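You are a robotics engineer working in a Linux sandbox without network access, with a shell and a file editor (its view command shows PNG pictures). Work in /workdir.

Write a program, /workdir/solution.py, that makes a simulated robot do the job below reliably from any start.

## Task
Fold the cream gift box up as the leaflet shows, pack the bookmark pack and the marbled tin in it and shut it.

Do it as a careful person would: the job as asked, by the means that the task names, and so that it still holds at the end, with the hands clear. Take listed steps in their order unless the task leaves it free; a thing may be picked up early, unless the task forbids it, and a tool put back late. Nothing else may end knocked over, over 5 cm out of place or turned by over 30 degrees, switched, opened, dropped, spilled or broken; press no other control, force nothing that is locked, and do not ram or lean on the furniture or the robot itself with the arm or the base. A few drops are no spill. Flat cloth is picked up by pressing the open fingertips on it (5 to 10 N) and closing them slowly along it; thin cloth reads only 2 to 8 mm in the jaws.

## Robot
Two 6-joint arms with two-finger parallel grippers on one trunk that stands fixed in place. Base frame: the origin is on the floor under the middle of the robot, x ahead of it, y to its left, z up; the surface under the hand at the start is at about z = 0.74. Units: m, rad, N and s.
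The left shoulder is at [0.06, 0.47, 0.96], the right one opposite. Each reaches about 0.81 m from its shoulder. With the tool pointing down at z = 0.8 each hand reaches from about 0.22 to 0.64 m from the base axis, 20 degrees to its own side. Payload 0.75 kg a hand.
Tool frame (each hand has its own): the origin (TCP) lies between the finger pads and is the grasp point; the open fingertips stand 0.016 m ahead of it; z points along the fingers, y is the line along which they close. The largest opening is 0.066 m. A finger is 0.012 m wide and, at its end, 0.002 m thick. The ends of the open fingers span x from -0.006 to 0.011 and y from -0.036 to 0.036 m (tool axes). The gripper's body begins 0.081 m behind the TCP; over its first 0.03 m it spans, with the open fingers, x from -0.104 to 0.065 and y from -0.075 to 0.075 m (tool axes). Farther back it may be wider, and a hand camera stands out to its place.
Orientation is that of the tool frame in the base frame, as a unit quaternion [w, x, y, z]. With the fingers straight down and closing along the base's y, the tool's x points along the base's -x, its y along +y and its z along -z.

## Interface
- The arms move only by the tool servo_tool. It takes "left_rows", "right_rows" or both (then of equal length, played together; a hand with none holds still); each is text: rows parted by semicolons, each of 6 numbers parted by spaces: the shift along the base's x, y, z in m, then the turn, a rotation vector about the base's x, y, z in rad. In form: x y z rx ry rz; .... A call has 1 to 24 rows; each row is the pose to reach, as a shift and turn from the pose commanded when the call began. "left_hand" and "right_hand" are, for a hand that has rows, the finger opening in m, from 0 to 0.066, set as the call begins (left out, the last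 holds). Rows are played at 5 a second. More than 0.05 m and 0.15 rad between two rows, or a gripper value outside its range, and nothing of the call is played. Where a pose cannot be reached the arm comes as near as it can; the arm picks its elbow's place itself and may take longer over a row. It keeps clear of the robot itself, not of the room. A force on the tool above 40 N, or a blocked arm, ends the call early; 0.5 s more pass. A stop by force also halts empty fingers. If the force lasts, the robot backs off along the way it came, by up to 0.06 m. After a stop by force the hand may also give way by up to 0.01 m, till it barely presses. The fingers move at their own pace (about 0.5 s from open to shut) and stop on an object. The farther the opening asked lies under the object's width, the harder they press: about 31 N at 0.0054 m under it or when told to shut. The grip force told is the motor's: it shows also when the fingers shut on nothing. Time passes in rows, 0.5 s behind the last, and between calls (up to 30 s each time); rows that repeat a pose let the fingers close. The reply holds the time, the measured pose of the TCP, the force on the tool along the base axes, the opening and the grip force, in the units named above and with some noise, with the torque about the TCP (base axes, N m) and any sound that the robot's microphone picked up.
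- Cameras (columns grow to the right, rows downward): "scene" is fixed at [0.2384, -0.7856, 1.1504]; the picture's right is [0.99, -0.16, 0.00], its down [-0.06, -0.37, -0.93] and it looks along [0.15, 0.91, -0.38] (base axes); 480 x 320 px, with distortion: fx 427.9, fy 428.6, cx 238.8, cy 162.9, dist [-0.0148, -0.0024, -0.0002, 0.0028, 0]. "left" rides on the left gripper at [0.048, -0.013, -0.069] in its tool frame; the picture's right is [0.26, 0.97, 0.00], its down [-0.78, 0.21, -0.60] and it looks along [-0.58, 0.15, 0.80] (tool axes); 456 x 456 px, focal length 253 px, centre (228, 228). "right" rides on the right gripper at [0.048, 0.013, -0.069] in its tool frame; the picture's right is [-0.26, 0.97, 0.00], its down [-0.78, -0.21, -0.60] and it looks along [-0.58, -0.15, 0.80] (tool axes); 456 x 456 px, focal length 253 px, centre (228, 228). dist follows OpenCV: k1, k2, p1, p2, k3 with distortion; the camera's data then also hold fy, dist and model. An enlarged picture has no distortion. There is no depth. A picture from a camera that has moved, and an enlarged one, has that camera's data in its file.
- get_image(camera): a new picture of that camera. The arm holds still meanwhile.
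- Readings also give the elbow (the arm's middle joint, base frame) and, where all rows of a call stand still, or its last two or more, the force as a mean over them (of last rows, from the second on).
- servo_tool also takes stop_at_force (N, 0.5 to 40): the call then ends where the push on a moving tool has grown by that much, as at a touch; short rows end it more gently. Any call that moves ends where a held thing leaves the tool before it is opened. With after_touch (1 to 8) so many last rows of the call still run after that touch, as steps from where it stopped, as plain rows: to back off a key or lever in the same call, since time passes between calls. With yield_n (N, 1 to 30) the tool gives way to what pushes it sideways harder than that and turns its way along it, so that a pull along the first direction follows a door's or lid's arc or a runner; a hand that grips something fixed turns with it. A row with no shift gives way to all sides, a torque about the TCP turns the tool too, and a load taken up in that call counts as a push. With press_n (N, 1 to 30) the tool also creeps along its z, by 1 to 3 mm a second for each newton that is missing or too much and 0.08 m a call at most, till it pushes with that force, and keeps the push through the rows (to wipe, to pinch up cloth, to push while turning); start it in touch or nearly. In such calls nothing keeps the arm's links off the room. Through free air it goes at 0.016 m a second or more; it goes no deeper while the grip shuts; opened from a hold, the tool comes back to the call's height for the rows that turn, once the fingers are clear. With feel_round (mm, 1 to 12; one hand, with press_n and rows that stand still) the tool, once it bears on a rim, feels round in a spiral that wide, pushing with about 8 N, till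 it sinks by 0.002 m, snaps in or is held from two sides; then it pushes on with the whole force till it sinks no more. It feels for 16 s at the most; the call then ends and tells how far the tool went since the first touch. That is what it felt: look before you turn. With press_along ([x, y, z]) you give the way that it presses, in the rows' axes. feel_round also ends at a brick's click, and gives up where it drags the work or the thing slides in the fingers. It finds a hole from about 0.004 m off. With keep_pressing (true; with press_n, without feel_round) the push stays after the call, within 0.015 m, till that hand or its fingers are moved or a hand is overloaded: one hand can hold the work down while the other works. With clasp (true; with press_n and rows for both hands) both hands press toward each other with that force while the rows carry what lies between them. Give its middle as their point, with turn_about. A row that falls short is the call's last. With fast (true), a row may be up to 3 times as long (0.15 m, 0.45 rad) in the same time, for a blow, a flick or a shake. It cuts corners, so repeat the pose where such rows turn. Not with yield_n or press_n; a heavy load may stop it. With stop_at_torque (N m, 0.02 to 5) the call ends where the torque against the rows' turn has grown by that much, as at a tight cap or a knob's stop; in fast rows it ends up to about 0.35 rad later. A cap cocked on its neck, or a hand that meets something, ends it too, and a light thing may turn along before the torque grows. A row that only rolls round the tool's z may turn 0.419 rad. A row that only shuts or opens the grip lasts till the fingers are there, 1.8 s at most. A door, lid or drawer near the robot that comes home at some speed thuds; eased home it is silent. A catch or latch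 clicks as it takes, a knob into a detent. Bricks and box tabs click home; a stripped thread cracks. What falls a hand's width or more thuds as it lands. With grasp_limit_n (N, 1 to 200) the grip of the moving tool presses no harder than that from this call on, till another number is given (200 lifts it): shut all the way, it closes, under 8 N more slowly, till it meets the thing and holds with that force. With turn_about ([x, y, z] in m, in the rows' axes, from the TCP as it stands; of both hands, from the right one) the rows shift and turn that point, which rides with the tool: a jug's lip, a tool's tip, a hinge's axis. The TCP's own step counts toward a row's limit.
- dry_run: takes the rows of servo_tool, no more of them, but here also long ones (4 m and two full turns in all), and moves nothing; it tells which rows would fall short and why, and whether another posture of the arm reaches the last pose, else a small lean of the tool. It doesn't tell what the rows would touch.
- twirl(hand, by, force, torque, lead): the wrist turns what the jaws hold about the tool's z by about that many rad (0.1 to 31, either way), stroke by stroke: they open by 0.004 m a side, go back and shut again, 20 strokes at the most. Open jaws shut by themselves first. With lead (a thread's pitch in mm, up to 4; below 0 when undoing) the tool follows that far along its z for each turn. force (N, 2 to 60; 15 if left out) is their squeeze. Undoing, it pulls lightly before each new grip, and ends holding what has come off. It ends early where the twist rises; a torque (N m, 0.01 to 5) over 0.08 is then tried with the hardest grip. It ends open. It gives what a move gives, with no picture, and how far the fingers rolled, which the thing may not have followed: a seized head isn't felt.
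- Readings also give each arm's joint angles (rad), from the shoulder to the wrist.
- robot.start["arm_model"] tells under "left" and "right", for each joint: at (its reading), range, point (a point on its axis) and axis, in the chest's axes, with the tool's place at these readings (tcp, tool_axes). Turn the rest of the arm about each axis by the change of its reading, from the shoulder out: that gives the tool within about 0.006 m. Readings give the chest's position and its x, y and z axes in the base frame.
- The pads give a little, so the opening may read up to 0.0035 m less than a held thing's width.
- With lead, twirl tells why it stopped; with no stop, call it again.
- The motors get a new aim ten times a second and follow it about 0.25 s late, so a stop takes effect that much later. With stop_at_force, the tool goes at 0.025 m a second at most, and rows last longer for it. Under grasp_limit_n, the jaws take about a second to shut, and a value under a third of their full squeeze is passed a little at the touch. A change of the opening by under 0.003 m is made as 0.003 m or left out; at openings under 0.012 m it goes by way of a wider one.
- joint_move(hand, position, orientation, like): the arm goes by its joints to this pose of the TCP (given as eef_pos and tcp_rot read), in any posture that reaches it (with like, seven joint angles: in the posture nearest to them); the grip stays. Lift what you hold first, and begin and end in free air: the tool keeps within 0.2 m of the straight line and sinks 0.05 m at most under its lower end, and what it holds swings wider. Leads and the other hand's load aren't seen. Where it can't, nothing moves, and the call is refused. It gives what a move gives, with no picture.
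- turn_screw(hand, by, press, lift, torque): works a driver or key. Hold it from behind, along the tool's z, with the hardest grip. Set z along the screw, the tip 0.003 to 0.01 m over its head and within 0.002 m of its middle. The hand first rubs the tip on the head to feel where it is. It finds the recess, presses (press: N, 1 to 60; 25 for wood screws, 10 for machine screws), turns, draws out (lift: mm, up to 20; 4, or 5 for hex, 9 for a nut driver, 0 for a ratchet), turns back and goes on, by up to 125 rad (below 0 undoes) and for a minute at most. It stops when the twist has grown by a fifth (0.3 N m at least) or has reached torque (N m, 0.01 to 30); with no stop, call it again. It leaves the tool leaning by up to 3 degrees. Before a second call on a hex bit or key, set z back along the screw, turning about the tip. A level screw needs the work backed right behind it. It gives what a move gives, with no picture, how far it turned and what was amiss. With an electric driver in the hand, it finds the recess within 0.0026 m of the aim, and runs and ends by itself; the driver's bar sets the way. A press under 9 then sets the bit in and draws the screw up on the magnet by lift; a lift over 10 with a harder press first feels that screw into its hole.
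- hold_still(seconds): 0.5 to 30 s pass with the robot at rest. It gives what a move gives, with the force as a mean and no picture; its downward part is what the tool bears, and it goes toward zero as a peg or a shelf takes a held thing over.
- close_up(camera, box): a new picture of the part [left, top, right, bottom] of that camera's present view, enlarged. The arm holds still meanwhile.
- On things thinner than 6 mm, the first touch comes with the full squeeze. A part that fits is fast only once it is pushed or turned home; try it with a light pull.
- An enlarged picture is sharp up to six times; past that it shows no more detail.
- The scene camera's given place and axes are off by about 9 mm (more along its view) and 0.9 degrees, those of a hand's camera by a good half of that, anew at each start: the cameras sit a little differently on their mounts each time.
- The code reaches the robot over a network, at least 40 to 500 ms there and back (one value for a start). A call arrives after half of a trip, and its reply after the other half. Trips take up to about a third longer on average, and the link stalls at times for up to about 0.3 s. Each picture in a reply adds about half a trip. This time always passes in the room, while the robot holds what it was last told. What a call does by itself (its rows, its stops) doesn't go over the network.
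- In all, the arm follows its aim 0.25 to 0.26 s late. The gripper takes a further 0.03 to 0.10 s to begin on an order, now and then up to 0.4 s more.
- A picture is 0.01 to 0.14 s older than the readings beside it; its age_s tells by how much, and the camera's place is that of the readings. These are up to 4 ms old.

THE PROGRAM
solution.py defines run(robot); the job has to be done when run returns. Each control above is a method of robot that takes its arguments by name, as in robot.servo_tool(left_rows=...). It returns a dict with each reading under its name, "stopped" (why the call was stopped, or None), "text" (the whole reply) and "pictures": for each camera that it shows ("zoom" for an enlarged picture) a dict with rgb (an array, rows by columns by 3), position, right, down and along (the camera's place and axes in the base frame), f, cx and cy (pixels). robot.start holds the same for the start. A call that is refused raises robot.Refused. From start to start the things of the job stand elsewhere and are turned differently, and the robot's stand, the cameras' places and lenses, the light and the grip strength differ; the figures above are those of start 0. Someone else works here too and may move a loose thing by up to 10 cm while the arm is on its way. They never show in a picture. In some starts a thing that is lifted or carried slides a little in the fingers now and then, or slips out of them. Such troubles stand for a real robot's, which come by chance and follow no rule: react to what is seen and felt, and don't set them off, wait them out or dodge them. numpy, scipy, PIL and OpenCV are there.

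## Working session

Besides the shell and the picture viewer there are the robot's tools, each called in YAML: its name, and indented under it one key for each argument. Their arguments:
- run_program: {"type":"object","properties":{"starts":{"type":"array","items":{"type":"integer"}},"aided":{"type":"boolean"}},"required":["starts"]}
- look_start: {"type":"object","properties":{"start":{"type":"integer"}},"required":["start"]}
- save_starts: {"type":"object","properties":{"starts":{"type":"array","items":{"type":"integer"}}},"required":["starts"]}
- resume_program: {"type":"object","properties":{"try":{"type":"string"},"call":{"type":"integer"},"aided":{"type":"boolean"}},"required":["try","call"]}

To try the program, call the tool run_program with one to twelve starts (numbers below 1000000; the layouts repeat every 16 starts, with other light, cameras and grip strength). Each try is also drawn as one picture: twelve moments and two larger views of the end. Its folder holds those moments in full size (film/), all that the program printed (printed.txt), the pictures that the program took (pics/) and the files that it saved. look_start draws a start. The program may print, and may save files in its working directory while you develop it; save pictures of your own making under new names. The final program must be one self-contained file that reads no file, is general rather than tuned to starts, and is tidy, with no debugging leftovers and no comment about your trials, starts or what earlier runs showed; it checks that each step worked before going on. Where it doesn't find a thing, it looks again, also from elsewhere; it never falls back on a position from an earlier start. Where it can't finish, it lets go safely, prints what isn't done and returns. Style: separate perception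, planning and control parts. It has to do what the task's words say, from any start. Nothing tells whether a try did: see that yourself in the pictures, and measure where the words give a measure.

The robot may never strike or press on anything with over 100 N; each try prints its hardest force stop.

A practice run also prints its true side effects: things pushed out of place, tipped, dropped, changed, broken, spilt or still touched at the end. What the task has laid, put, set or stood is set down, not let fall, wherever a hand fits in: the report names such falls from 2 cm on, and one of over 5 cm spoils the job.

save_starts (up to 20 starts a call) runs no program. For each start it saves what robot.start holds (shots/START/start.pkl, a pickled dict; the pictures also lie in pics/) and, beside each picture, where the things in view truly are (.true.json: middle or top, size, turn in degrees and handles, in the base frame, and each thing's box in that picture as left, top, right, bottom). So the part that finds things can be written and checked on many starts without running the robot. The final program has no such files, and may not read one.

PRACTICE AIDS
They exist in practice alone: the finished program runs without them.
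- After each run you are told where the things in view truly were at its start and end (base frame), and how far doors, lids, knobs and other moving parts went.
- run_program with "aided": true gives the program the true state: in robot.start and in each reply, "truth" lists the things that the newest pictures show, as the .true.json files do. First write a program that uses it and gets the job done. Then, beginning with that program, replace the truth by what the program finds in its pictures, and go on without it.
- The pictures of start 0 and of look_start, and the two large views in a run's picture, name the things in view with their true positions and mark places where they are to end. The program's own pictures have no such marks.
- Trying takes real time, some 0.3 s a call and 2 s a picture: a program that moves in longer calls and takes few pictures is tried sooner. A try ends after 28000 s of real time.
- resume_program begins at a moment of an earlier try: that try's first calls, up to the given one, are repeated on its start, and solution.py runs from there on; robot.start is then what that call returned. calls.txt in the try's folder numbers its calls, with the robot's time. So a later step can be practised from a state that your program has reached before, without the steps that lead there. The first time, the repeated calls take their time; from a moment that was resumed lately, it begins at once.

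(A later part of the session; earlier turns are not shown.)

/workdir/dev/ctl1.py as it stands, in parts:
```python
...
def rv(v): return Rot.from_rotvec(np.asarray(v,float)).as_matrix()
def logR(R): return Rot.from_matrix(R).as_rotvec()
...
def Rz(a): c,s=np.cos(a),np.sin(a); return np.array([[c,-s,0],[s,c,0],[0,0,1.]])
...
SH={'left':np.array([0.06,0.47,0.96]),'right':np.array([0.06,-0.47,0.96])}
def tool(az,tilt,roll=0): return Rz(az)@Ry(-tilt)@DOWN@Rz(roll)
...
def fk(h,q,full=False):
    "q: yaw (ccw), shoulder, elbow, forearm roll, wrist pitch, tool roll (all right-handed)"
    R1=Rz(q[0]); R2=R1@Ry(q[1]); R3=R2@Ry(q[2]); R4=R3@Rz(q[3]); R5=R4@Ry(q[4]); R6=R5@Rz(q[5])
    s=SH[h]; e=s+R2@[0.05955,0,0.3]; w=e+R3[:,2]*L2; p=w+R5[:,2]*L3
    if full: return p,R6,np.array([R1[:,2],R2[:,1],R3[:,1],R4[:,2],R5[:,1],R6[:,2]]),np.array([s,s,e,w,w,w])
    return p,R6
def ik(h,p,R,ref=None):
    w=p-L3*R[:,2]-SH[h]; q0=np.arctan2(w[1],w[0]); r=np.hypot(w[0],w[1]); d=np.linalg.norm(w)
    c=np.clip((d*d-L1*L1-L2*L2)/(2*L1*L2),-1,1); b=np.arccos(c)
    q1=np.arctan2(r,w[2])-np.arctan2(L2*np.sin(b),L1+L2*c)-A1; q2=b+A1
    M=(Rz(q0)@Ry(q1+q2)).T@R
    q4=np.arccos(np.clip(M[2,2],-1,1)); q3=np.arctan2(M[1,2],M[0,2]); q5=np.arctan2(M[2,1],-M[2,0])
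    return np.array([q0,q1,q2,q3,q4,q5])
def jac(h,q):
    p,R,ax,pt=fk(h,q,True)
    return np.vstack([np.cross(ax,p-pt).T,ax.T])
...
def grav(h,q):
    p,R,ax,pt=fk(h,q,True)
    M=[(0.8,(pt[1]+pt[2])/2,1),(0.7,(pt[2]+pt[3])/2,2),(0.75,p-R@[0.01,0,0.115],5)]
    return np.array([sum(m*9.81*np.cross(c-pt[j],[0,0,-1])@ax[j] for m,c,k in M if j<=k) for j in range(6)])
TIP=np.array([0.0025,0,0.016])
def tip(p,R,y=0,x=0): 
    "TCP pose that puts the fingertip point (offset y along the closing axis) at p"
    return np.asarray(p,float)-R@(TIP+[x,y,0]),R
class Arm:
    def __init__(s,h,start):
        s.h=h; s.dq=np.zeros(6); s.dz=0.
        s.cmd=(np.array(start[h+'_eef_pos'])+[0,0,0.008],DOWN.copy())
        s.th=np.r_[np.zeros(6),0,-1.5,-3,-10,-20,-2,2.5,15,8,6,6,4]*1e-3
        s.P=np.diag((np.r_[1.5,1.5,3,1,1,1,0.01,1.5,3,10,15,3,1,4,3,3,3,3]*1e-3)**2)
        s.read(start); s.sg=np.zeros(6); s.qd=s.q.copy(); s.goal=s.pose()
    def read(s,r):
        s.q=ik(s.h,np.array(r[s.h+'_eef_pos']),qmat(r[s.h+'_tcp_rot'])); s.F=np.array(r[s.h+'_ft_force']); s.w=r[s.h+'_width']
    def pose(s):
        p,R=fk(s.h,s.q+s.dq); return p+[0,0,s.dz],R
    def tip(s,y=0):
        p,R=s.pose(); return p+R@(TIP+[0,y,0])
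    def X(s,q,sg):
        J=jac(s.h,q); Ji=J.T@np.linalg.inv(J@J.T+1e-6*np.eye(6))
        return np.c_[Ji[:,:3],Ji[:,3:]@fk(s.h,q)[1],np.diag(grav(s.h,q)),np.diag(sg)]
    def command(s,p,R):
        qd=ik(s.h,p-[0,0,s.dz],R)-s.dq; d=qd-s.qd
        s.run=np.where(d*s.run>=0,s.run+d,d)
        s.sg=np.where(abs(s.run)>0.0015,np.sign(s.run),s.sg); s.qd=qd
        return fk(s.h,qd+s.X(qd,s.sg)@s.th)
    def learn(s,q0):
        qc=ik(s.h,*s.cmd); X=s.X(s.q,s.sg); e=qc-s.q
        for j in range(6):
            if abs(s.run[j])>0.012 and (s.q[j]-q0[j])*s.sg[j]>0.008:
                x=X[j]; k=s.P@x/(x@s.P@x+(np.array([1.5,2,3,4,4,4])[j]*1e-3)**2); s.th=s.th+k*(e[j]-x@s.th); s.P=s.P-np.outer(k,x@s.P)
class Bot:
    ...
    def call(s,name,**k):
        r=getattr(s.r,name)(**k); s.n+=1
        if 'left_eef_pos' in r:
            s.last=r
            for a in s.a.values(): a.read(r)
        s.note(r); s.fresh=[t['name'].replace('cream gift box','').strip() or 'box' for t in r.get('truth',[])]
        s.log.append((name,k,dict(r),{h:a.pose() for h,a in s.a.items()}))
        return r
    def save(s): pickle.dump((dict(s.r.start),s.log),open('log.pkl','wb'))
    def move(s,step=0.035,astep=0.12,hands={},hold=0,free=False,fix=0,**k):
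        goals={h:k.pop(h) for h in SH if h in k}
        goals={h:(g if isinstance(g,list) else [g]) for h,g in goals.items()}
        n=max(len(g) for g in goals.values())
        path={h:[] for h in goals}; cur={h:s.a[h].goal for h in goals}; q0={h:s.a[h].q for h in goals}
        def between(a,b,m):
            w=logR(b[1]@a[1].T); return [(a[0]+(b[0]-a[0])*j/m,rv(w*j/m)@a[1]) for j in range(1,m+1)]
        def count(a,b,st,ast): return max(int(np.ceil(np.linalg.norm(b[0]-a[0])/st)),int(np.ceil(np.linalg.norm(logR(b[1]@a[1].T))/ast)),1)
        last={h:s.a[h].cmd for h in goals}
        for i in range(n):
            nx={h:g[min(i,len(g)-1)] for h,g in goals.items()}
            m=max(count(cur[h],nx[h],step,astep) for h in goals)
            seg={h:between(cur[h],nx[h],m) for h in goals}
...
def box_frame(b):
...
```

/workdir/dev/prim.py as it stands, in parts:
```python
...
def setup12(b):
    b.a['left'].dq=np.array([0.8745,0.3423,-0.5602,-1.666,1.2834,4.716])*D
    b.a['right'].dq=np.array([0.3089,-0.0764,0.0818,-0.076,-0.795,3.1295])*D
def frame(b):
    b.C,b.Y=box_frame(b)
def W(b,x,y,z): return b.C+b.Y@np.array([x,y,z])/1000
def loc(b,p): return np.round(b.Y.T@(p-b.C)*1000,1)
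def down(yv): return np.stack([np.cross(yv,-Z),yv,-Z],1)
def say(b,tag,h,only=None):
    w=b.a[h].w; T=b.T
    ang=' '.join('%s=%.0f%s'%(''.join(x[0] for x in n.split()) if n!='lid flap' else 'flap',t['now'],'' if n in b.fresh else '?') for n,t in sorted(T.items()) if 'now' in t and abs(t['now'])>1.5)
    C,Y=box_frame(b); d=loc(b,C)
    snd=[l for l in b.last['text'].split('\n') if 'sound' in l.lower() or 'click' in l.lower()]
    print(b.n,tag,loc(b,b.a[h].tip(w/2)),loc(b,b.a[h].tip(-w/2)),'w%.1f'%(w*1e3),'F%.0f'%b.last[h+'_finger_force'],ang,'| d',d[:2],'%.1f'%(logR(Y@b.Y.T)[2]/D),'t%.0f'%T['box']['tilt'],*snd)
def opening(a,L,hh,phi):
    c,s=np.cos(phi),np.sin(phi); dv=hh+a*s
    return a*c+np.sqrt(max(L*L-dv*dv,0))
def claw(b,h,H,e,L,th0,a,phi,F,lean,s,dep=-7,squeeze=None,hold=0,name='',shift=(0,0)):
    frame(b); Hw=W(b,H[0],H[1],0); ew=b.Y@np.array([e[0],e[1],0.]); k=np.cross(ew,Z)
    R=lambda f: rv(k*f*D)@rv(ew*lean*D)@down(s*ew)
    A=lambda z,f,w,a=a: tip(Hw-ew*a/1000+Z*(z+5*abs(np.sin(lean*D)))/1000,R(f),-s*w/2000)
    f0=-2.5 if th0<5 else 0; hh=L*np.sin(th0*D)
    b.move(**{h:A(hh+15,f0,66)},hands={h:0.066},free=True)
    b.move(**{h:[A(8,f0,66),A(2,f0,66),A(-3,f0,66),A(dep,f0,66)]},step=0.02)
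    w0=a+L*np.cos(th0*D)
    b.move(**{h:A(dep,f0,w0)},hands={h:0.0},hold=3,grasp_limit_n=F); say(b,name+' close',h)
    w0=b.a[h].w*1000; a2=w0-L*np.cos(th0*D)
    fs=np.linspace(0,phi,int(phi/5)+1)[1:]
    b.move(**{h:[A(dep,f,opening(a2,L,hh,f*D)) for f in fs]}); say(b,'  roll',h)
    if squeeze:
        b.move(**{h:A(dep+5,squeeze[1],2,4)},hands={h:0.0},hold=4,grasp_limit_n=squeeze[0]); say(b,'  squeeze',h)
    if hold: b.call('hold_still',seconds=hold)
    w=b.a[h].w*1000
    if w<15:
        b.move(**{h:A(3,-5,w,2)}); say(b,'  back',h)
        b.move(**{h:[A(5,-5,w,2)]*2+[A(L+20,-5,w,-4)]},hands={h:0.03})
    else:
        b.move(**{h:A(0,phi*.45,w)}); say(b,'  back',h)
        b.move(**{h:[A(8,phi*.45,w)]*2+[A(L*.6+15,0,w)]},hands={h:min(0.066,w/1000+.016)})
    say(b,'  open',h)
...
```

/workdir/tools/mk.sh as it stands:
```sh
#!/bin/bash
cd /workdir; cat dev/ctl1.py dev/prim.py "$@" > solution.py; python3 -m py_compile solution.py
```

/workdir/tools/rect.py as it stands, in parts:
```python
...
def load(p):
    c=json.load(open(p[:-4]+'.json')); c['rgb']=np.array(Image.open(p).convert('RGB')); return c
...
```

```bash
cd /workdir; head -24 runs/017_start12/printed.txt | cut -c1-200
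```

```text
6 drag [10.1 49.  70.8] [-55.8  51.   71.7] w65.9 F0  | d [-11.9   6.2] -0.3 t0
9 right side close [136.9  34.6   1.4] [90.9 34.5  2.8] w46.0 F3  | d [-1.2 -1.2] -0.1 t0
10   roll [94.7 38.3  7. ] [94.7 38.3  7. ] w0.0 F14  | d [-6.8  1.1] 0.3 t0
11   back [91.2 37.9  5.7] [91.2 37.9  5.7] w0.0 F14  | d [-6.8  1.1] 0.3 t0
12   open [111.4  38.7  64.7] [81.6 38.9 67.6] w30.0 F0  | d [-6.8  1.1] 0.3 t0
15 right side close [124.5  36.4   2.3] [98.  36.4  3.2] w26.5 F0  | d [-14.6  -1.4] -1.2 t0
16   roll [87.7 40.7  3.8] [87.7 40.7  3.8] w0.0 F3  | d [-28.3   1.7] -0.2 t0
17   back [90.2 37.7  6.2] [90.2 37.7  6.2] w0.0 F4  | d [-27.    0.1] -0.5 t0
18   open [110.8  38.6  64.6] [80.9 39.  67.4] w30.0 F0  | d [-27.    0.1] -0.5 t0
21 right side close [137.4  37.2   1.5] [87.2 37.   3.1] w50.3 F1  | d [-1.2 -0.4] -0.4 t0
22   roll [97.3 41.2  9.9] [91.6 41.3  5.2] w7.4 F0  | d [-6.   1.7] 0.6 t0
23   back [94.4 37.7  6.1] [94.4 37.7  6.1] w0.0 F0  | d [-6.   1.7] 0.6 t0
24   open [114.5  38.7  66.4] [84.6 39.  69. ] w30.0 F0  | d [-6.   1.7] 0.6 t0
27 right side close [137.1  38.7   1.4] [90.3 38.1  3. ] w46.8 F5  | d [-1.3 -0.6] -0.4 t0
28   roll [93.7 41.8  6.9] [93.7 41.8  6.9] w0.0 F19  | d [-8.7  1.2] 0.3 t0
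29   back [90.8 37.2  6.1] [90.8 37.2  6.1] w0.0 F19  | d [-8.5  0.5] -0.0 t0
30   open [111.1  38.2  67.3] [81.2 38.5 69.9] w30.0 F0  | d [-8.5  0.5] -0.0 t0
33 right side close [137.9  39.1   1.7] [92.7 38.6  3.1] w45.2 F5 rs=2 | d [-0.6 -0.5] -0.5 t0
34   roll [94.3 43.2  6.9] [94.3 43.2  6.9] w0.0 F0  | d [-10.    0.4] -0.3 t0
35   back [91.1 37.5  6.3] [91.1 37.5  6.3] w0.0 F1  | d [-9.5 -0.6] -0.6 t0
36   open [110.3  38.8  66.1] [80.4 39.2 68.7] w30.0 F0  | d [-9.5 -0.6] -0.6 t0
STOP stopped in row 7 (left hand): the arm was blocked (arm near the robot's body); the commanded pose is now the measured one ["left hand out of reach, approached as far as the arm can: row 7 (row 7:
STOP None ["left hand out of reach, approached as far as the arm can: row 2 (row 2: the arm would meet the robot's body; short by 0.006 m and 0.0 rad)"]
STOP None ["left hand out of reach, approached as far as the arm can: row 1 (row 1: the arm would meet the robot's body; short by 0.03 m and 0.035 rad)"]
```

```bash
cd /workdir; cat > dev/e8.py <<'EOF'
def run(robot):
    b=Bot(robot); setup12(b)
    b.call('get_image',camera='scene')
    h='left'
    try:
        frame(b)
        b.move(right=tip(W(b,0,-260,150),tool(90*D,20*D)),free=True)
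        for sx,lean,f0,F,dep in ((1,-10,-3.5,14,-5),(1,-10,-4.5,14,-5),(1,-10,-5.5,14,-5),(1,-10,-7,14,-5),(1,-10,-4.5,10,-5),(1,-10,-5,14,-10),(1,-20,-5,14,-7),(-1,0,-1.5,14,-7),(-1,0,-2.5,14,-7),(-1,0,-3.5,14,-7),(-1,0,-5,14,-7)):
            frame(b); Hw=W(b,sx*91.5,45,0); ew=b.Y@np.array([sx,0,0.]); k=np.cross(ew,Z); s=sx; a=14
            R=lambda f: rv(k*f*D)@rv(ew*lean*D)@down(s*ew)
            A=lambda z,f,w: tip(Hw-ew*a/1000+Z*(z+5*abs(np.sin(lean*D)))/1000,R(f),-s*w/2000)
            def st():
                w=b.a[h].w; pa=loc(b,b.a[h].tip(-s*w/2)); pb=loc(b,b.a[h].tip(s*w/2)); C,Y=box_frame(b)
                return 'zA %.1f zB %.1f w %.1f F%.0f d%.0f Fz%.0f'%(pa[2],pb[2],w*1e3,b.last[h+'_finger_force'],loc(b,C)[0],b.a[h].F[2])
            b.move(**{h:A(20,f0,66)},hands={h:0.066},free=True)
            b.move(**{h:[A(8,f0,66),A(2,f0,66),A(-2,f0,66),A(dep,f0,66)]},step=0.02); s1=st()
            b.move(**{h:A(dep,f0,61)},hands={h:0.05},hold=2,grasp_limit_n=F); s2=st()
            b.move(**{h:[A(dep,f,60) for f in (1,5)]}); s3=st(); ang=b.T['right side' if sx>0 else 'left side']['now']
            print(sx,lean,f0,F,dep,'|',s1,'|',s2,'|',s3,'ang',ang)
            b.move(**{h:A(dep,0,66)},hands={h:0.066},hold=1)
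            C,Y=box_frame(b); Hw=Hw+(np.array([.38,.04,.74])-C)
            b.move(**{h:[A(dep,3,66),A(0,3,66),A(20,3,66)]})
    finally: b.save()
EOF
tools/mk.sh dev/e8.py
```

```text
(no output)
```

run_program:
  starts: [12]
  aided: true

```text
start 12: the program ran to its end; ended at 82 s after 68 calls; force stops 1, the hardest at 46 N; side effects: none; picture: runs/018_start12/film.png
truly, at the start (base frame, m): cream gift box middle [0.387, 0.029, 0.741], turned 2.0 degrees; bookmark pack middle [0.295, -0.261, 0.749], turned -161.0 degrees; cream gift box inside top [0.387, 0.031, 0.743], turned 2.0 degrees; marbled tin middle [0.39, -0.251, 0.75], turned 44.0 degrees; cream gift box back wall middle [0.384, 0.119, 0.741], turned to -0.0 degrees (shut 90.0, open 0.0); cream gift box left back ear middle [0.269, 0.115, 0.741], turned to 0.0 degrees (shut 90.0, open 0.0); cream gift box left side middle [0.272, 0.026, 0.741], turned to 0.0 degrees (shut 90.0, open 0.0); cream gift box lid middle [0.382, 0.204, 0.741], turned to -0.0 degrees (shut 90.0, open 0.0); cream gift box left lid wing middle [0.277, 0.204, 0.741], turned to 0.0 degrees (shut 90.0, open 0.0); cream gift box front wall middle [0.389, -0.061, 0.741], turned to -0.0 degrees (shut 90.0, open 0.0); cream gift box right back ear middle [0.499, 0.122, 0.741], turned to 0.0 degrees (shut 90.0, open 0.0); cream gift box left front ear middle [0.274, -0.067, 0.741], turned to -0.0 degrees (shut 90.0, open 0.0); cream gift box right side middle [0.502, 0.032, 0.741], turned to 0.0 degrees (shut 90.0, open 0.0); cream gift box inner wall middle [0.391, -0.115, 0.741], turned to 0.0 degrees (shut 90.0, open 0.0); cream gift box wall top middle [0.39, -0.088, 0.741], turned to -0.0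 degrees (shut 90.0, open 0.0); cream gift box right lid wing middle [0.486, 0.21, 0.741], turned to 0.0 degrees (shut 90.0, open 0.0)
truly, at the end (base frame, m): cream gift box middle [0.378, 0.038, 0.742], turned 4.0 degrees; bookmark pack middle [0.295, -0.261, 0.749], turned -161.0 degrees; cream gift box inside top [0.378, 0.039, 0.743], turned 4.0 degrees; marbled tin middle [0.39, -0.251, 0.75], turned 44.0 degrees; cream gift box left back ear middle [0.257, 0.119, 0.742], turned to 1.3 degrees (shut 90.0, open 0.0); cream gift box left side middle [0.264, 0.029, 0.742], turned to 0.3 degrees (shut 90.0, open 0.0); cream gift box back wall middle [0.372, 0.128, 0.742], turned to 0.0 degrees (shut 90.0, open 0.0); cream gift box left lid wing middle [0.261, 0.208, 0.742], turned to 0.0 degrees (shut 90.0, open 0.0); cream gift box left front ear middle [0.271, -0.063, 0.742], turned to 0.2 degrees (shut 90.0, open 0.0); cream gift box lid middle [0.365, 0.213, 0.742], turned to -0.0 degrees (shut 90.0, open 0.0); cream gift box front wall middle [0.385, -0.052, 0.742], turned to 0.2 degrees (shut 90.0, open 0.0); cream gift box inner wall middle [0.389, -0.105, 0.742], turned to 0.0 degrees (shut 90.0, open 0.0); cream gift box wall top middle [0.387, -0.079, 0.742], turned to 0.0 degrees (shut 90.0, open 0.0); cream gift box right back ear middle [0.486, 0.136, 0.742], turned to 0.3 degrees (shut 90.0, open 0.0); cream gift box lid flap middle [0.359, 0.293, 0.741], turned to 0.0 degrees (shut 90.0, open 0.0); cream gift box right side middle [0.493, 0.046, 0.742], turned to 0.9 degrees (shut 90.0, open 0.0)
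truly, parts that move: cream gift box back wall turns from 90 (shut) to 0 (open) degrees: -0 at the start, -0 to 0.5 on the way, 0 at the end; cream gift box left back ear turns from 90 (shut) to 0 (open) degrees: 0 at the start, 0 to 1.3 on the way, 1.3 at the end; cream gift box left side turns from 90 (shut) to 0 (open) degrees: 0 at the start, 0 to 12.7 on the way, 0.3 at the end; cream gift box lid turns from 90 (shut) to 0 (open) degrees: -0 at the start, -0.5 to -0 on the way, -0 at the end; cream gift box left lid wing turns from 90 (shut) to 0 (open) degrees: 0 at the start, 0 to 0 on the way, 0 at the end; cream gift box front wall turns from 90 (shut) to 0 (open) degrees: -0 at the start, -0 to 0.6 on the way, 0.2 at the end; cream gift box right back ear turns from 90 (shut) to 0 (open) degrees: 0 at the start, 0 to 0.3 on the way, 0.3 at the end; cream gift box left front ear turns from 90 (shut) to 0 (open) degrees: -0 at the start, -0 to 0.3 on the way, 0.2 at the end
1 -10 -3.5 14 -5 | zA 4.2 zB 0.4 w 65.1 F0 d0 Fz12 | zA 2.8 zB 0.3 w 52.3 F0 d1 Fz-1 | zA 3.2 zB 7.7 w 49.1 F0 d-1 Fz2 ang 0.7
1 -10 -4.5 14 -5 | zA 5.4 zB 0.2 w 64.7 F0 d0 Fz14 | zA 3.5 zB 0.6 w 50.3 F1 d0 Fz0 | zA 3.0 zB 8.0 w 49.9 F0 d-1 Fz0 ang 0.7
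1 -10 -5.5 14 -5 | zA 6.3 zB 0.2 w 64.4 F0 d0 Fz16 | zA 4.4 zB 0.5 w 52.3 F1 d0 Fz-0 | zA 3.1 zB 7.7 w 48.8 F0 d-1 Fz0 ang 0.7
1 -10 -7 14 -5 | zA 8.5 zB 0.5 w 64.0 F0 d0 Fz17 | zA 5.8 zB 0.5 w 50.7 F1 d0 Fz2 | zA 3.2 zB 8.0 w 50.3 F0 d-1 Fz0 ang 0.7
1 -10 -4.5 10 -5 | zA 5.0 zB 0.3 w 65.1 F0 d0 Fz12 | zA 3.8 zB 0.5 w 51.5 F1 d-0 Fz0 | zA 3.1 zB 7.9 w 51.1 F0 d-1 Fz0 ang 1.3
1 -10 -5 14 -10 | zA 5.6 zB 0.3 w 64.4 F0 d0 Fz20 | zA 3.7 zB 0.6 w 51.1 F1 d0 Fz4 | zA 2.9 zB 8.2 w 50.3 F0 d-1 Fz3 ang 1.3
1 -20 -5 14 -7 | zA 7.4 zB 1.4 w 64.0 F0 d0 Fz21 | zA 5.3 zB 1.7 w 50.3 F0 d0 Fz-0 | zA 4.3 zB 9.3 w 50.3 F0 d-1 Fz1 ang 1.2
STOP None ["left hand out of reach, approached as far as the arm can: row 2 (row 2: the arm would meet the robot's body; short by 0.005 m and 0.0 rad)"]
-1 0 -1.5 14 -7 | zA 5.0 zB 3.7 w 65.9 F0 d-0 Fz4 | zA 1.7 zB -0.3 w 56.2 F12 d4 Fz29 | zA 2.0 zB 6.2 w 56.2 F12 d5 Fz23 ang 8.1
-1 0 -2.5 14 -7 | zA 1.7 zB -1.9 w 65.5 F0 d3 Fz28 | zA 1.7 zB -2.0 w 64.4 F13 d1 Fz28 | zA 2.0 zB 6.4 w 61.6 F11 d1 Fz25 ang 9.4
STOP None ["left hand out of reach, approached as far as the arm can: row 3 (row 3: the arm would meet the robot's body; short by 0.004 m and 0.0 rad)"]
STOP stopped in row 3 (left hand): the force on the tool passed its limit at 46 N (the readings are from after the stop); the commanded pose is now the measured one []
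-1 0 -3.5 14 -7 | zA 1.8 zB -2.8 w 65.5 F0 d1 Fz20 | zA 2.1 zB -2.3 w 65.9 F0 d1 Fz1 | zA 1.8 zB 6.7 w 60.8 F0 d2 Fz23 ang 1.1
STOP None ["left hand out of reach, approached as far as the arm can: row 2 (row 2: the arm would meet the robot's body; short by 0.004 m and 0.0 rad)"]
STOP None ["left hand out of reach, approached as far as the arm can: row 1 (row 1: the arm would meet the robot's body; short by 0.012 m and 0.017 rad)"]
-1 0 -5 14 -7 | zA 2.2 zB -3.2 w 65.5 F0 d0 Fz5 | zA 2.1 zB -3.1 w 60.1 F12 d-2 Fz14 | zA 1.9 zB 6.5 w 59.3 F13 d3 Fz32 ang 12.7
calls 68
```

```bash
cd /workdir; cat > tmp/a1.py <<'EOF'
exec(open('/workdir/dev/ctl1.py').read())
X=[];Yv=[];G=[];rows=[]
for run in ('016_start12','017_start12','018_start12','014_start12'):
    try: st,log=pickle.load(open('runs/%s/log.pkl'%run,'rb')); S=pickle.load(open('runs/%s/states.pkl'%run,'rb'))
    except Exception as e: print(e); continue
    ks=sorted(S); off=ks[-1]-len(log)
    for i,(nm,k,r,pp) in enumerate(log):
        if nm!='servo_tool' or r['stopped'] or 'out of reach' in r['text']: continue
        for h in SH:
            if h+'_rows' not in k: continue
            a=S[off+i+1][0][h]; q=a['q']; qc=ik(h,*a['cmd']); J=jac(h,q)
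            wr=np.r_[r[h+'_ft_force'],r[h+'_wrist_torque']]
            X.append(qc-q); Yv.append(-J.T@wr); G.append(grav(h,q)); rows.append((run,i+1,h))
X=np.array(X);Yv=np.array(Yv);G=np.array(G); L=np.array([r[2]=='left' for r in rows])
for j in range(6):
    A=np.c_[X[L,j],G[L,j],np.ones(L.sum())]; c=np.linalg.lstsq(A,Yv[L,j],rcond=None)[0]; print(j,c,(A@c-Yv[L,j]).std(),Yv[L,j].std())
st,log=pickle.load(open('runs/018_start12/log.pkl','rb')); S=pickle.load(open('runs/018_start12/states.pkl','rb'))
for n in range(3,16):
    a=S[n][0]['left']; p,R=log[n-1][3]['left']; g=a['goal']
    print(n,np.round((p+R@TIP-g[0]-g[1]@TIP)*1e3,1),np.round((ik('left',*a['cmd'])-a['q'])*1e3),a['sg'],np.round((a['q']-S[n-1][0]['left']['q'])*1e3),a['F'],round(a['w']*1e3,1))
print(a['th']*1e3)
EOF
python3 tmp/a1.py
```

```text
0 [83.8031  0.      0.2728] 0.4643457211986482 0.9929932960340845
1 [112.1297  -0.3591   5.5999] 2.6144092753416603 3.451925600655491
2 [87.2267  0.4232  0.1979] 2.227224872927155 2.678409926035399
3 [ 4.5796  0.1357 -0.1022] 0.24165592047686185 0.24657059196988812
4 [12.9781  2.4426 -0.5081] 1.9985390433392625 2.016669672899538
5 [ 5.6658 -0.003   0.0699] 0.09460949827564857 0.13043596668981008
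3 [-0.4  2.9 -3.8] [ -3.  -5. -16.  -1.  -2.   0.] [ 1.  1. -1. -1.  1.  1.] [ 259.  572. -175. -163. -482. 1784.] [-13.4   9.7   2.4] 65.9
4 [ 2.8 -1.2  8.4] [ -4.   4.  -5.  -3. -20.  12.] [ 1.  1. -1. -1. -1.  1.] [ -3.  27. -10.   1. -37.  -7.] [-8.9  8.9 12. ] 65.1
5 [ 4.9 -1.2  7.5] [-11. -23.   3.  -0.  -4.  -8.] [-1. -1.  1. -1. -1.  1.] [ -0. -11.  26.  -3. -26.  18.] [ 14.3 -11.2  -0.6] 52.3
6 [ 4.3 -0.8  7. ] [-12. -26.   8.  11. -13. -13.] [-1. -1.  1.  1. -1. -1.] [ -37. -107.  204.  100. -210.  -55.] [11.  -8.6  1.5] 49.1
7 [-0.6 -4.2  7.1] [ 1.  3. -8.  6. -7. -6.] [ 1.  1. -1. -1.  1.  1.] [  18.   69. -134.  -67.  141.   40.] [-12.7   9.6   9. ] 65.9
8 [-2.1 -0.3 -2.2] [ -1. -36.  -2.   9.   1. -18.] [ 1. -1.  1.  1.  1. -1.] [   2. -106.  149.   40.  -72.   -2.] [ 12.1 -10.6  -4.9] 65.9
9 [-1.8 -1.8 -0.2] [  0.  -5. -16.   1.   4. -12.] [ 1.  1. -1. -1.  1.  1.] [  21.   74. -137.  -85.  160.   11.] [-12.3   8.8   1.7] 65.9
10 [-0.  -2.8  9.5] [  0.   8. -10.   3. -23.   7.] [ 1.  1. -1. -1. -1.  1.] [  1.  31.  -7.  -4. -28.  -8.] [-9.2  8.3 14. ] 64.7
11 [ 6.4 -2.   8.6] [-11. -19.  -1.   5.   6. -23.] [-1. -1.  1. -1. -1.  1.] [  4. -10.  24.  -2. -38.  29.] [ 15.6 -10.9   0.3] 50.3
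12 [ 5.1 -1.   7. ] [-10. -24.   5.   3.  -6.  -6.] [-1. -1.  1.  1. -1. -1.] [ -46. -104.  200.  127. -218.  -94.] [10.6 -9.5  0.3] 49.9
13 [-0.1 -3.8  7. ] [ 2.  4. -9.  3. -6. -5.] [ 1.  1. -1. -1.  1.  1.] [  20.   62. -120.  -74.  138.   53.] [-12.4  10.5   8.9] 65.9
14 [-1.3  1.7 -3.2] [ -5. -38.  -2.  12.  -0. -13.] [ 1. -1.  1.  1.  1. -1.] [  6. -61.  62.  37. -25. -16.] [ 9.5 -8.2 -5.4] 65.9
15 [-0.3 -0.  -0. ] [ -1.  -3. -21.  -1.   8.  -4.] [ 1.  1. -1. -1.  1.  1.] [  19.   74. -139.  -92.  170.   26.] [-11.9   9.6   2.6] 65.9
[ -1.1544  -1.1706   0.7031  -0.3905   0.3822  -0.0215   0.      -2.1148  -3.0502  -5.034  -20.4019  -1.9992   2.1212  14.4582   8.0176   2.7937   5.8123   3.8064]
```

```bash
cd /workdir; cat > tmp/a2.py <<'EOF'
exec(open('/workdir/dev/ctl1.py').read())
import glob
from scipy.optimize import least_squares
X=[];Yv=[];G=[];rows=[];Q=[];SG=[]
for f in sorted(glob.glob('runs/0*/states.pkl')):
    run=f.split('/')[1]
    st,log=pickle.load(open('runs/%s/log.pkl'%run,'rb')); S=pickle.load(open(f,'rb'))
    if not S: continue
    ks=sorted(S); off=ks[-1]-len(log); bad=False
    for i,(nm,k,r,pp) in enumerate(log):
        if nm!='servo_tool': continue
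        if r['stopped'] or 'out of reach' in r['text']: break
        for h in SH:
            if h+'_rows' not in k: continue
            a=S[off+i+1][0][h]; q=a['q']; qc=ik(h,*a['cmd']); J=jac(h,q)
            if q[4]<.4: continue
            wr=np.r_[r[h+'_ft_force'],r[h+'_wrist_torque']]
            X.append(qc-q); Yv.append(-J.T@wr); G.append(grav(h,q)); rows.append((run,i+1,h)); Q.append(q); SG.append(a['sg'])
X=np.array(X);Yv=np.array(Yv);G=np.array(G);Q=np.array(Q); L=np.array([r[2]=='left' and 'start12' in r[0] for r in rows]); print(L.sum())
for j in range(6):
    A=np.c_[X[L,j],G[L,j],np.ones(L.sum())]; s=least_squares(lambda c:A@c-Yv[L,j],np.linalg.lstsq(A,Yv[L,j],rcond=None)[0],loss='cauchy',f_scale=.1); print(j,s.x,np.median(abs(s.fun)),Yv[L,j].std())
# with a common pose offset
def res(x):
    out=[]
    for xx,y,g,q in zip(X[L],Yv[L],G[L],Q[L]):
        J=jac('left',q); e=xx+np.linalg.solve(J,np.r_[x[12:15],x[15:18]])
        out.append((x[:6]*e+x[6:12]*g-y)/[1,1,1,.2,.2,.2])
    return np.ravel(out)
s=least_squares(res,np.r_[100,200,200,10,30,10,np.zeros(12)],loss='cauchy',f_scale=.3,x_scale=np.r_[100,200,200,10,30,10,np.ones(6),np.ones(6)*.01]); print(s.x,np.median(abs(s.fun.reshape(-1,6)),0))
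EOF
python3 tmp/a2.py
```

```text
195
0 [ 69.4333 -73.2149   0.1119] 0.2690028735265857 0.6806223640462493
1 [78.7894  0.0623  1.4804] 1.2335684479938462 2.782658411415015
2 [272.2766   0.0245   2.0148] 0.7646695248943451 2.5801594418040583
3 [11.5043  0.1316 -0.0842] 0.10898438573170521 0.21859955358740776
4 [119.0803   6.7759  -0.1622] 1.5973085899529185 2.0439297340083997
5 [5.9775 1.3877 0.0828] 0.039485723829476925 0.07676271112486292
[ 7.1318e+01  7.8142e+01  2.8375e+02  7.4391e+00  6.1054e+01  6.5767e+00  1.0453e+09  3.3539e-01  2.2970e-01  4.8965e-01  8.4321e-01  3.6216e-02 -2.2998e-03  1.4032e-03  7.7529e-04  4.9199e-04
  1.2291e-02 -3.5418e-03] [0.2694 1.2952 0.7939 0.5324 9.3943 0.1824]
```

```bash
cd /workdir; cat > tmp/a3.py <<'EOF'
exec(open('/workdir/tmp/a2.py').read().split('for j in range(6):')[0].replace("X.append(qc-q);","X.append(qc-q); WR.append(wr);").replace("X=[];","X=[];WR=[];"))
WR=np.array(WR)
for mode in ('pos','pos3','wrist3'):
  A=[];y=[]
  for e,g,q,wr in zip(X[L],G[L],Q[L],WR[L]):
    p,R,ax,pt=fk('left',q,True); J=jac('left',q)[:3]
    if mode=='pos3': J[:,3:]=0
    if mode=='wrist3': J=np.cross(ax,pt[4]-pt).T
    M=-np.linalg.pinv(J.T)
    A.append(np.c_[M*e,M*g,M]); y.append(wr[:3])
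  A=np.vstack(A);y=np.ravel(y)
  s=least_squares(lambda c:A@c-y,np.linalg.lstsq(A,y,rcond=None)[0],loss='cauchy',f_scale=.5); print(mode,s.x.round(2),np.median(abs(s.fun)),y.std())
EOF
python3 tmp/a3.py
```

```text
195
pos [ 4.8760e+01  1.5533e+02  3.8445e+02  2.3721e+02  2.4728e+02  5.8756e+07  8.0615e+08  8.8000e-01 -2.6400e+00  7.2600e+00  7.1500e+00  4.4028e+08 -1.4800e+00 -2.2200e+00  7.3100e+00  3.2300e+00
  4.9100e+00 -0.0000e+00] 1.9731854847917165 8.110309392709205
pos3 [ 1.1002e+02  1.6874e+02  1.2403e+02  4.8625e+09 -3.8073e+08 -1.5480e+09  6.7349e+08  1.2700e+00 -1.1700e+00  0.0000e+00  0.0000e+00 -0.0000e+00  1.9000e-01 -6.8500e+00  4.2800e+00  0.0000e+00
  0.0000e+00  0.0000e+00] 1.9915294263915992 8.110309392709205
wrist3 [       99.6        133.18        81.96  56321502.89 -25981006.81 -15075714.52  -1829524.34         0.57        -0.65         0.           0.          -0.           0.04        -2.13         2.6
         0.           0.           0.  ] 1.5503286804421466 8.110309392709205
```

```bash
cd /workdir; cat > dev/e9.py <<'EOF'
def run(robot):
    b=Bot(robot); setup12(b); h='left'; A=b.a[h]; out=[]
    def raw(p,R,hold=2):
        p0,R0=A.cmd; n=int(np.linalg.norm(p-p0)/.006)+1
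        rows=[np.r_[(p-p0)*(i+1)/n,logR(R@R0.T)*(i+1)/n] for i in range(n)]; rows+=[rows[-1]]*hold
        r=b.call('servo_tool',left_rows=';'.join(' '.join('%.5f'%v for v in x) for x in rows)); A.cmd=(p,R)
        if r['stopped']: print(r['stopped']); return False
        r=b.call('hold_still',seconds=.5)
        out.append((A.q.copy(),ik(h,p,R),np.r_[r['left_ft_force'],r['left_wrist_torque']],A.tip())); return True
    try:
        for P in ((0.33,0.38),(0.45,0.38),(0.54,0.20)):
            az=np.arctan2(P[1]-.47,P[0]-.06); R=tool(az,0); u=Rz(az)
            b.move(left=tip([P[0],P[1],.80],R),hands={h:0.0},free=True)
            b.move(left=tip([P[0],P[1],.744],R),step=.015); p,Rc=A.cmd
            for d in ((0,0,0),(0,0,-8),(0,0,-14),(0,0,-20),(0,0,-26),(0,10,-26),(0,-10,-26),(0,0,-26),(-10,0,-26),(-20,0,-26),(0,0,-26),(10,0,-26),(10,0,-10)):
                if not raw(p+u@np.array(d)/1000,Rc): break
                o=out[-1]; print(d,np.round(u.T@(o[3]-[P[0],P[1],.74])*1e3,1),np.round((o[1]-o[0])*1e3),u.T@o[2][:3],u.T@o[2][3:])
            b.move(left=tip([P[0],P[1],.80],R))
    finally: b.save(); pickle.dump(out,open('out.pkl','wb'))
EOF
tools/mk.sh dev/e9.py
```

```text
(no output)
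```

run_program:
  starts: [12]

```text
start 12: the program ran to its end; ended at 55 s after 42 calls; force stops 3, the hardest at 51 N; side effects: none; picture: runs/019_start12/film.png
truly, at the start (base frame, m): cream gift box middle [0.387, 0.029, 0.741], turned 2.0 degrees; bookmark pack middle [0.295, -0.261, 0.749], turned -161.0 degrees; cream gift box inside top [0.387, 0.031, 0.743], turned 2.0 degrees; marbled tin middle [0.39, -0.251, 0.75], turned 44.0 degrees; cream gift box back wall middle [0.384, 0.119, 0.741], turned to -0.0 degrees (shut 90.0, open 0.0); cream gift box left back ear middle [0.269, 0.115, 0.741], turned to 0.0 degrees (shut 90.0, open 0.0); cream gift box left side middle [0.272, 0.026, 0.741], turned to 0.0 degrees (shut 90.0, open 0.0); cream gift box lid middle [0.382, 0.204, 0.741], turned to -0.0 degrees (shut 90.0, open 0.0); cream gift box left lid wing middle [0.277, 0.204, 0.741], turned to 0.0 degrees (shut 90.0, open 0.0); cream gift box front wall middle [0.389, -0.061, 0.741], turned to -0.0 degrees (shut 90.0, open 0.0); cream gift box right back ear middle [0.499, 0.122, 0.741], turned to 0.0 degrees (shut 90.0, open 0.0); cream gift box left front ear middle [0.274, -0.067, 0.741], turned to -0.0 degrees (shut 90.0, open 0.0); cream gift box right side middle [0.502, 0.032, 0.741], turned to 0.0 degrees (shut 90.0, open 0.0); cream gift box inner wall middle [0.391, -0.115, 0.741], turned to 0.0 degrees (shut 90.0, open 0.0); cream gift box wall top middle [0.39, -0.088, 0.741], turned to -0.0 degrees (shut 90.0, open 0.0); cream gift box right lid wing middle [0.486, 0.21, 0.741], turned to 0.0 degrees (shut 90.0, open 0.0)
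truly, at the end (base frame, m): cream gift box middle [0.387, 0.029, 0.741], turned 2.0 degrees; bookmark pack middle [0.295, -0.261, 0.749], turned -161.0 degrees; cream gift box inside top [0.387, 0.031, 0.743], turned 2.0 degrees; marbled tin middle [0.39, -0.251, 0.75], turned 44.0 degrees; cream gift box right lid wing middle [0.486, 0.21, 0.741], turned to 0.0 degrees (shut 90.0, open 0.0); cream gift box right back ear middle [0.499, 0.122, 0.741], turned to 0.0 degrees (shut 90.0, open 0.0); cream gift box lid middle [0.382, 0.204, 0.741], turned to -0.0 degrees (shut 90.0, open 0.0); cream gift box right side middle [0.502, 0.032, 0.741], turned to 0.0 degrees (shut 90.0, open 0.0); cream gift box back wall middle [0.384, 0.119, 0.741], turned to -0.0 degrees (shut 90.0, open 0.0); cream gift box lid flap middle [0.379, 0.285, 0.741], turned to 0.0 degrees (shut 90.0, open 0.0); leaflet middle [0.758, 0.05, 0.873], turned -86.0 degrees; cream gift box right front ear middle [0.504, -0.06, 0.741], turned to -0.0 degrees (shut 90.0, open 0.0); cream gift box left lid wing middle [0.277, 0.204, 0.741], turned to 0.0 degrees (shut 90.0, open 0.0); cream gift box left back ear middle [0.269, 0.115, 0.741], turned to 0.0 degrees (shut 90.0, open 0.0); cream gift box front wall middle [0.389, -0.061, 0.741], turned to -0.0 degrees (shut 90.0, open 0.0); cream gift box inner wall middle [0.391, -0.115, 0.741], turned to 0.0 degrees (shut 90.0, open 0.0)
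truly, parts that move: cream gift box back wall turns from 90 (shut) to 0 (open) degrees: -0 at the start, -0 to -0 on the way, -0 at the end; cream gift box left back ear turns from 90 (shut) to 0 (open) degrees: 0 at the start, 0 to 0 on the way, 0 at the end; cream gift box left side turns from 90 (shut) to 0 (open) degrees: 0 at the start, 0 to 0 on the way, 0 at the end; cream gift box lid turns from 90 (shut) to 0 (open) degrees: -0 at the start, -0 to -0 on the way, -0 at the end; cream gift box left lid wing turns from 90 (shut) to 0 (open) degrees: 0 at the start, 0 to 0 on the way, 0 at the end; cream gift box front wall turns from 90 (shut) to 0 (open) degrees: -0 at the start, -0 to -0 on the way, -0 at the end; cream gift box right back ear turns from 90 (shut) to 0 (open) degrees: 0 at the start, 0 to 0 on the way, 0 at the end; cream gift box left front ear turns from 90 (shut) to 0 (open) degrees: -0 at the start, -0 to -0 on the way, -0 at the end
(0, 0, 0) [-0.7 -0.6  1.5] [ -6.   1.  -3.  16.   3. -27.] [ 1.8341 -0.4427  2.3   ] [ 0.0126  0.1834 -0.05  ]
(0, 0, -8) [-0.7 -0.2 -0.5] [ -7.  23.  -5.  16. -15. -28.] [-5.8186  1.0119 33.6   ] [ 0.0158  0.7431 -0.06  ]
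stopped in row 3 (left hand): the force on the tool passed its limit at 51 N (the readings are from after the stop); the commanded pose is now the measured one
(0, 0, 0) [-2.3 -1.8  5.9] [ -3.  34.  -3.  13. -25. -17.] [ 1.3342 -0.      4.2   ] [-0.0127  0.2331  0.05  ]
(0, 0, -8) [-2.4 -1.7 -0.4] [ -2.  40.  -7.  13. -25. -19.] [-1.2967 -0.6071 10.4   ] [0.0315 0.2638 0.05  ]
(0, 0, -14) [-2.3 -1.5 -0.8] [ -2.  54.  -7.  10. -39. -16.] [-9.0169  0.3823 26.7   ] [0.0045 0.3808 0.01  ]
stopped in row 4 (left hand): the force on the tool passed its limit at 40 N (the readings are from after the stop); the commanded pose is now the measured one
(0, 0, 0) [-3.5 -2.7  8.8] [ -5.  51.  -3.  10. -30. -11.] [ 1.2148 -0.1198  3.4   ] [-0.0452  0.2844  0.03  ]
(0, 0, -8) [-4.  -2.6  1.8] [ -5.  56. -11.  10. -29. -11.] [ 0.3595 -0.0272  4.3   ] [-0.012   0.2457 -0.03  ]
(0, 0, -14) [-3.9 -2.7 -0.8] [ -5.  63. -12.  10. -34. -11.] [-4.7228  0.4412  9.9   ] [ 0.0158  0.1351 -0.01  ]
(0, 0, -20) [-3.7 -2.7 -1. ] [ -5.  76. -18.   9. -40. -11.] [-12.5779  -0.0763  18.3   ] [-0.0038  0.17   -0.02  ]
(0, 0, -26) [-3.6 -2.6 -1.2] [ -5.  88. -20.   9. -49. -11.] [-22.0291   0.      26.1   ] [-0.0196  0.2184  0.02  ]
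(0, 10, -26) [-3.6 -2.6 -1.2] [ 11.  89. -21.  14. -47.   4.] [-23.745  -0.621  25.6  ] [0.0338 0.0419 0.08  ]
(0, -10, -26) [-3.5 -2.7 -1.3] [-22.  89. -23.   4. -46. -19.] [-26.1908   2.7073  27.    ] [-0.0447 -0.0022  0.04  ]
(0, 0, -26) [-3.5 -2.6 -1.2] [ -4.  89. -22.   7. -47.  -7.] [-15.1709  -0.158   26.4   ] [0.0921 0.4075 0.07  ]
(-10, 0, -26) [-3.7 -2.7 -0.8] [ -4.  80.   1.   7. -29. -10.] [ 9.2441 -1.34   16.9   ] [0.0332 0.5121 0.06  ]
(-20, 0, -26) [-8.  -2.8 -0.6] [ -4.  78.   8.   8. -13. -16.] [18.2704 -0.049  11.1   ] [0.0027 0.2195 0.04  ]
stopped in row 6 (left hand): the force on the tool passed its limit at 40 N (the readings are from after the stop); the commanded pose is now the measured one
calls 42
```

```bash
cd /workdir; cat > tmp/a4.py <<'EOF'
exec(open('/workdir/dev/ctl1.py').read())
out=pickle.load(open('runs/019_start12/out.pkl','rb'))
for a,b in zip(out,out[1:]):
    if np.linalg.norm(a[3]-b[3])>.008: print(); continue
    p,R,ax,pt=fk('left',b[0],True); J=np.cross(ax,p+R@TIP-pt).T
    tau=-J.T@(b[2]-a[2])[:3]-ax@(b[2]-a[2])[3:]; de=(b[1]-b[0])-(a[1]-a[0])
    print(np.round(de*1e3),np.round((b[0]-a[0])*1e3),np.round(tau,2),np.round(np.where(abs(de)>.004,tau/de,0)))
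EOF
python3 tmp/a4.py
```

```text
[ -1.  22.  -2.   0. -18.  -2.] [  1.   6.   1.   1. -10.  -0.] [-0.39  6.68 -0.11 -0.14 -2.16 -0.02] [  0. 304.   0.   0. 120.   0.]

[ 0.  6. -3. -0. -1. -2.] [ -0.  14.   2.   1. -19.   1.] [ 0.25  1.87 -0.    0.06 -0.6   0.  ] [  0. 307.   0.   0.   0.   0.]
[  1.  14.  -0.  -3. -14.   2.] [-1.  2. -1.  3. -0. -3.] [-0.33  4.7  -0.42 -0.14 -1.8  -0.04] [  0. 333.   0.   0. 128.   0.]

[-0.  5. -7.  0.  2. -0.] [  0.  11.   4.   0. -15.  -0.] [ 0.01  0.35 -0.01 -0.07 -0.15 -0.06] [ 0. 66.  2.  0.  0.  0.]
[ 0.  7. -1.  0. -5.  0.] [-0.  6. -2.  0. -4. -0.] [-0.25  2.07 -0.13 -0.1  -0.99  0.02] [  0. 306.   0.   0. 181.   0.]
[ 0. 13. -6. -1. -6.  0.] [-0. -1.  2.  1. -3. -0.] [ 0.34  2.85 -0.47  0.13 -1.73 -0.01] [  0. 215.  82.   0. 305.   0.]
[-0. 12. -3.  0. -9. -0.] [ 0.  1. -1. -0.  0.  0.] [-0.03  2.16 -1.2   0.04 -2.09  0.04] [  0. 184.   0.   0. 228.   0.]
[17.  1. -1.  4.  1. 15.] [ 2. -1.  2. -4. -2.  3.] [ 0.29 -0.48 -0.55  0.1  -0.19  0.06] [18.  0.  0. 23.  0.  4.]
[-33.   1.  -1. -10.   1. -23.] [ -3.   1.  -2.   9.   2. -13.] [-1.78  0.26 -0.44 -0.59 -0.5  -0.05] [54.  0.  0. 61.  0.  2.]
[17. -0.  1.  2. -0. 12.] [ 1. -1.  1. -2. -1.  6.] [1.48 1.7  3.25 0.4  1.98 0.03] [86.  0.  0.  0.  0.  2.]
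[-0. -9. 23.  1. 18. -3.] [ -0. -28.  54.  -0. -59.   2.] [ 0.52  0.05  5.9   0.19  5.1  -0.  ] [  0.  -6. 261.   0. 284.   0.]
[ 0. -2.  8.  0. 15. -6.] [ -1. -32.  64.   1. -53.   5.] [-0.74 -0.89  1.95 -0.25  2.16 -0.02] [  0.   0. 258.   0. 140.   2.]
```

```bash
cd /workdir; python3 - <<'EOF'
s=open('dev/ctl1.py').read()
s=s.replace("def command(s,p,R):","def command(s,p,R,wr=np.zeros(6)):")
s=s.replace("return fk(s.h,qd+s.X(qd,s.sg)@s.th)","return fk(s.h,qd+s.X(qd,s.sg)@s.th-jac(s.h,qd).T@wr/KP)")
s=s.replace("class Arm:","KP=np.array([70,290,250,35,130,8.])\ndef full(g): return tuple(g) if len(g)==3 else (g[0],g[1],np.zeros(6))\nclass Arm:")
s=s.replace("goals={h:(g if isinstance(g,list) else [g]) for h,g in goals.items()}","goals={h:[full(x) for x in (g if isinstance(g,list) else [g])] for h,g in goals.items()}")
s=s.replace("cur={h:s.a[h].goal for h in goals}","cur={h:full(s.a[h].goal) for h in goals}")
s=s.replace("return [(a[0]+(b[0]-a[0])*j/m,rv(w*j/m)@a[1]) for j in range(1,m+1)]","return [(a[0]+(b[0]-a[0])*j/m,rv(w*j/m)@a[1])+tuple(x+(y-x)*j/m for x,y in zip(a[2:],b[2:])) for j in range(1,m+1)]")
s=s.replace('''def tip(p,R,y=0,x=0): 
    "TCP pose that puts the fingertip point (offset y along the closing axis) at p"
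    return np.asarray(p,float)-R@(TIP+[x,y,0]),R''','''def tip(p,R,y=0,x=0,F=(0,0,0)):
    "TCP pose that puts the fingertip point (offset y along the closing axis) at p; F is the force on that point"
    r=R@(TIP+[x,y,0]); return np.asarray(p,float)-r,R,np.r_[F,np.cross(r,F)]''')
open('dev/ctl1.py','w').write(s)
s=open('dev/prim.py').read()
i=s.index('def claw(')
s=s[:i]+'''def claw(b,h,H,e,L,th0,a,phi,F,lean,s,N=15,f0=-2.0,squeeze=None,hold=0,name=''):
    frame(b); Hw=W(b,H[0],H[1],0); ew=b.Y@np.array([e[0],e[1],0.]); k=np.cross(ew,Z)
    R=lambda f: rv(k*f*D)@rv(ew*lean*D)@down(s*ew)
    A=lambda z,f,w,n=0,a=a: tip(Hw-ew*a/1000+Z*(z+2.5+3*abs(np.sin(lean*D))+2*np.sin(max(f,0)*D))/1000,R(f),-s*w/2000,F=Z*n)
    if th0>4: f0=0
    hh=L*np.sin(th0*D); w0=a+L*np.cos(th0*D)
    b.move(**{h:A(hh+15,f0,66)},hands={h:0.066},free=True)
    b.move(**{h:[A(6,f0,66),A(0,f0,66),A(0,f0,66,N/2),A(0,f0,66,N)]},step=0.02)
    if th0<=4: say(b,name+' down',h)
    b.move(**{h:A(0,f0,w0,N)},hands={h:0.0},hold=3,grasp_limit_n=F); say(b,name+' close',h)
    w0=b.a[h].w*1000; a2=w0-L*np.cos(th0*D)
    fs=np.linspace(0,phi,int(phi/5)+1)[1:]
    b.move(**{h:[A(0,f,opening(a2,L,hh,f*D),N) for f in fs]}); say(b,'  roll',h)
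    if squeeze:
        b.move(**{h:A(1,squeeze[1],2,5,4)},hands={h:0.0},hold=4,grasp_limit_n=squeeze[0]); say(b,'  squeeze',h)
    if hold: b.call('hold_still',seconds=hold)
    w=b.a[h].w*1000
    if w<15:
        b.move(**{h:A(2,-5,w,0,2)})
        b.move(**{h:[A(4,-5,w,0,2)]*2+[A(L+20,-5,w,0,-4)]},hands={h:0.03})
    else:
        b.move(**{h:A(0,phi*.45,w,5)})
        b.move(**{h:[A(6,phi*.45,w)]*2+[A(L*.6+15,0,w)]},hands={h:min(0.066,w/1000+.016)})
    say(b,'  open',h)
def drag(b,h,grip,C2,yaw2,R0):
    frame(b); g=np.array([grip[0],grip[1],0])/1000
    P=lambda C,Y,z,n=0: tip(C+Y@g+Z*z/1000,Y@b.Y.T@R0,F=Z*n)
    b.move(**{h:P(b.C,b.Y,60)},hands={h:0.066},free=True)
    b.move(**{h:[P(b.C,b.Y,10),P(b.C,b.Y,2.5),P(b.C,b.Y,2.5,8)]})
    C2=np.array([C2[0],C2[1],.74]); Y2=Rz(yaw2*D)
    b.move(**{h:P(C2,Y2,2.5,8)},step=0.015,astep=.06)
    b.move(**{h:[P(C2,Y2,10),P(C2,Y2,70)]}); say(b,'drag',h)
'''
open('dev/prim.py','w').write(s)
EOF
cat > dev/e7.py <<'EOF'
def run(robot):
    b=Bot(robot); setup12(b)
    b.call('get_image',camera='scene')
    try:
        frame(b)
        b.move(right=tip(W(b,0,-260,150),tool(90*D,20*D)),free=True)
        for nm,sx,lean in (('right side',1,-12),('left side',-1,0)):
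            for st in range(4):
                th=b.T[nm]['now']; a=min(61-47.2*np.cos(th*D),24)
                last=th>25
                claw(b,'left',(sx*91.5,45),(sx,0),47.2,th,a,40,14,lean,sx,squeeze=(22,46) if last else None,hold=4 if last else 0,name=nm)
                if last: break
    finally: b.save()
EOF
tools/mk.sh dev/e7.py
```

```text
(no output)
```

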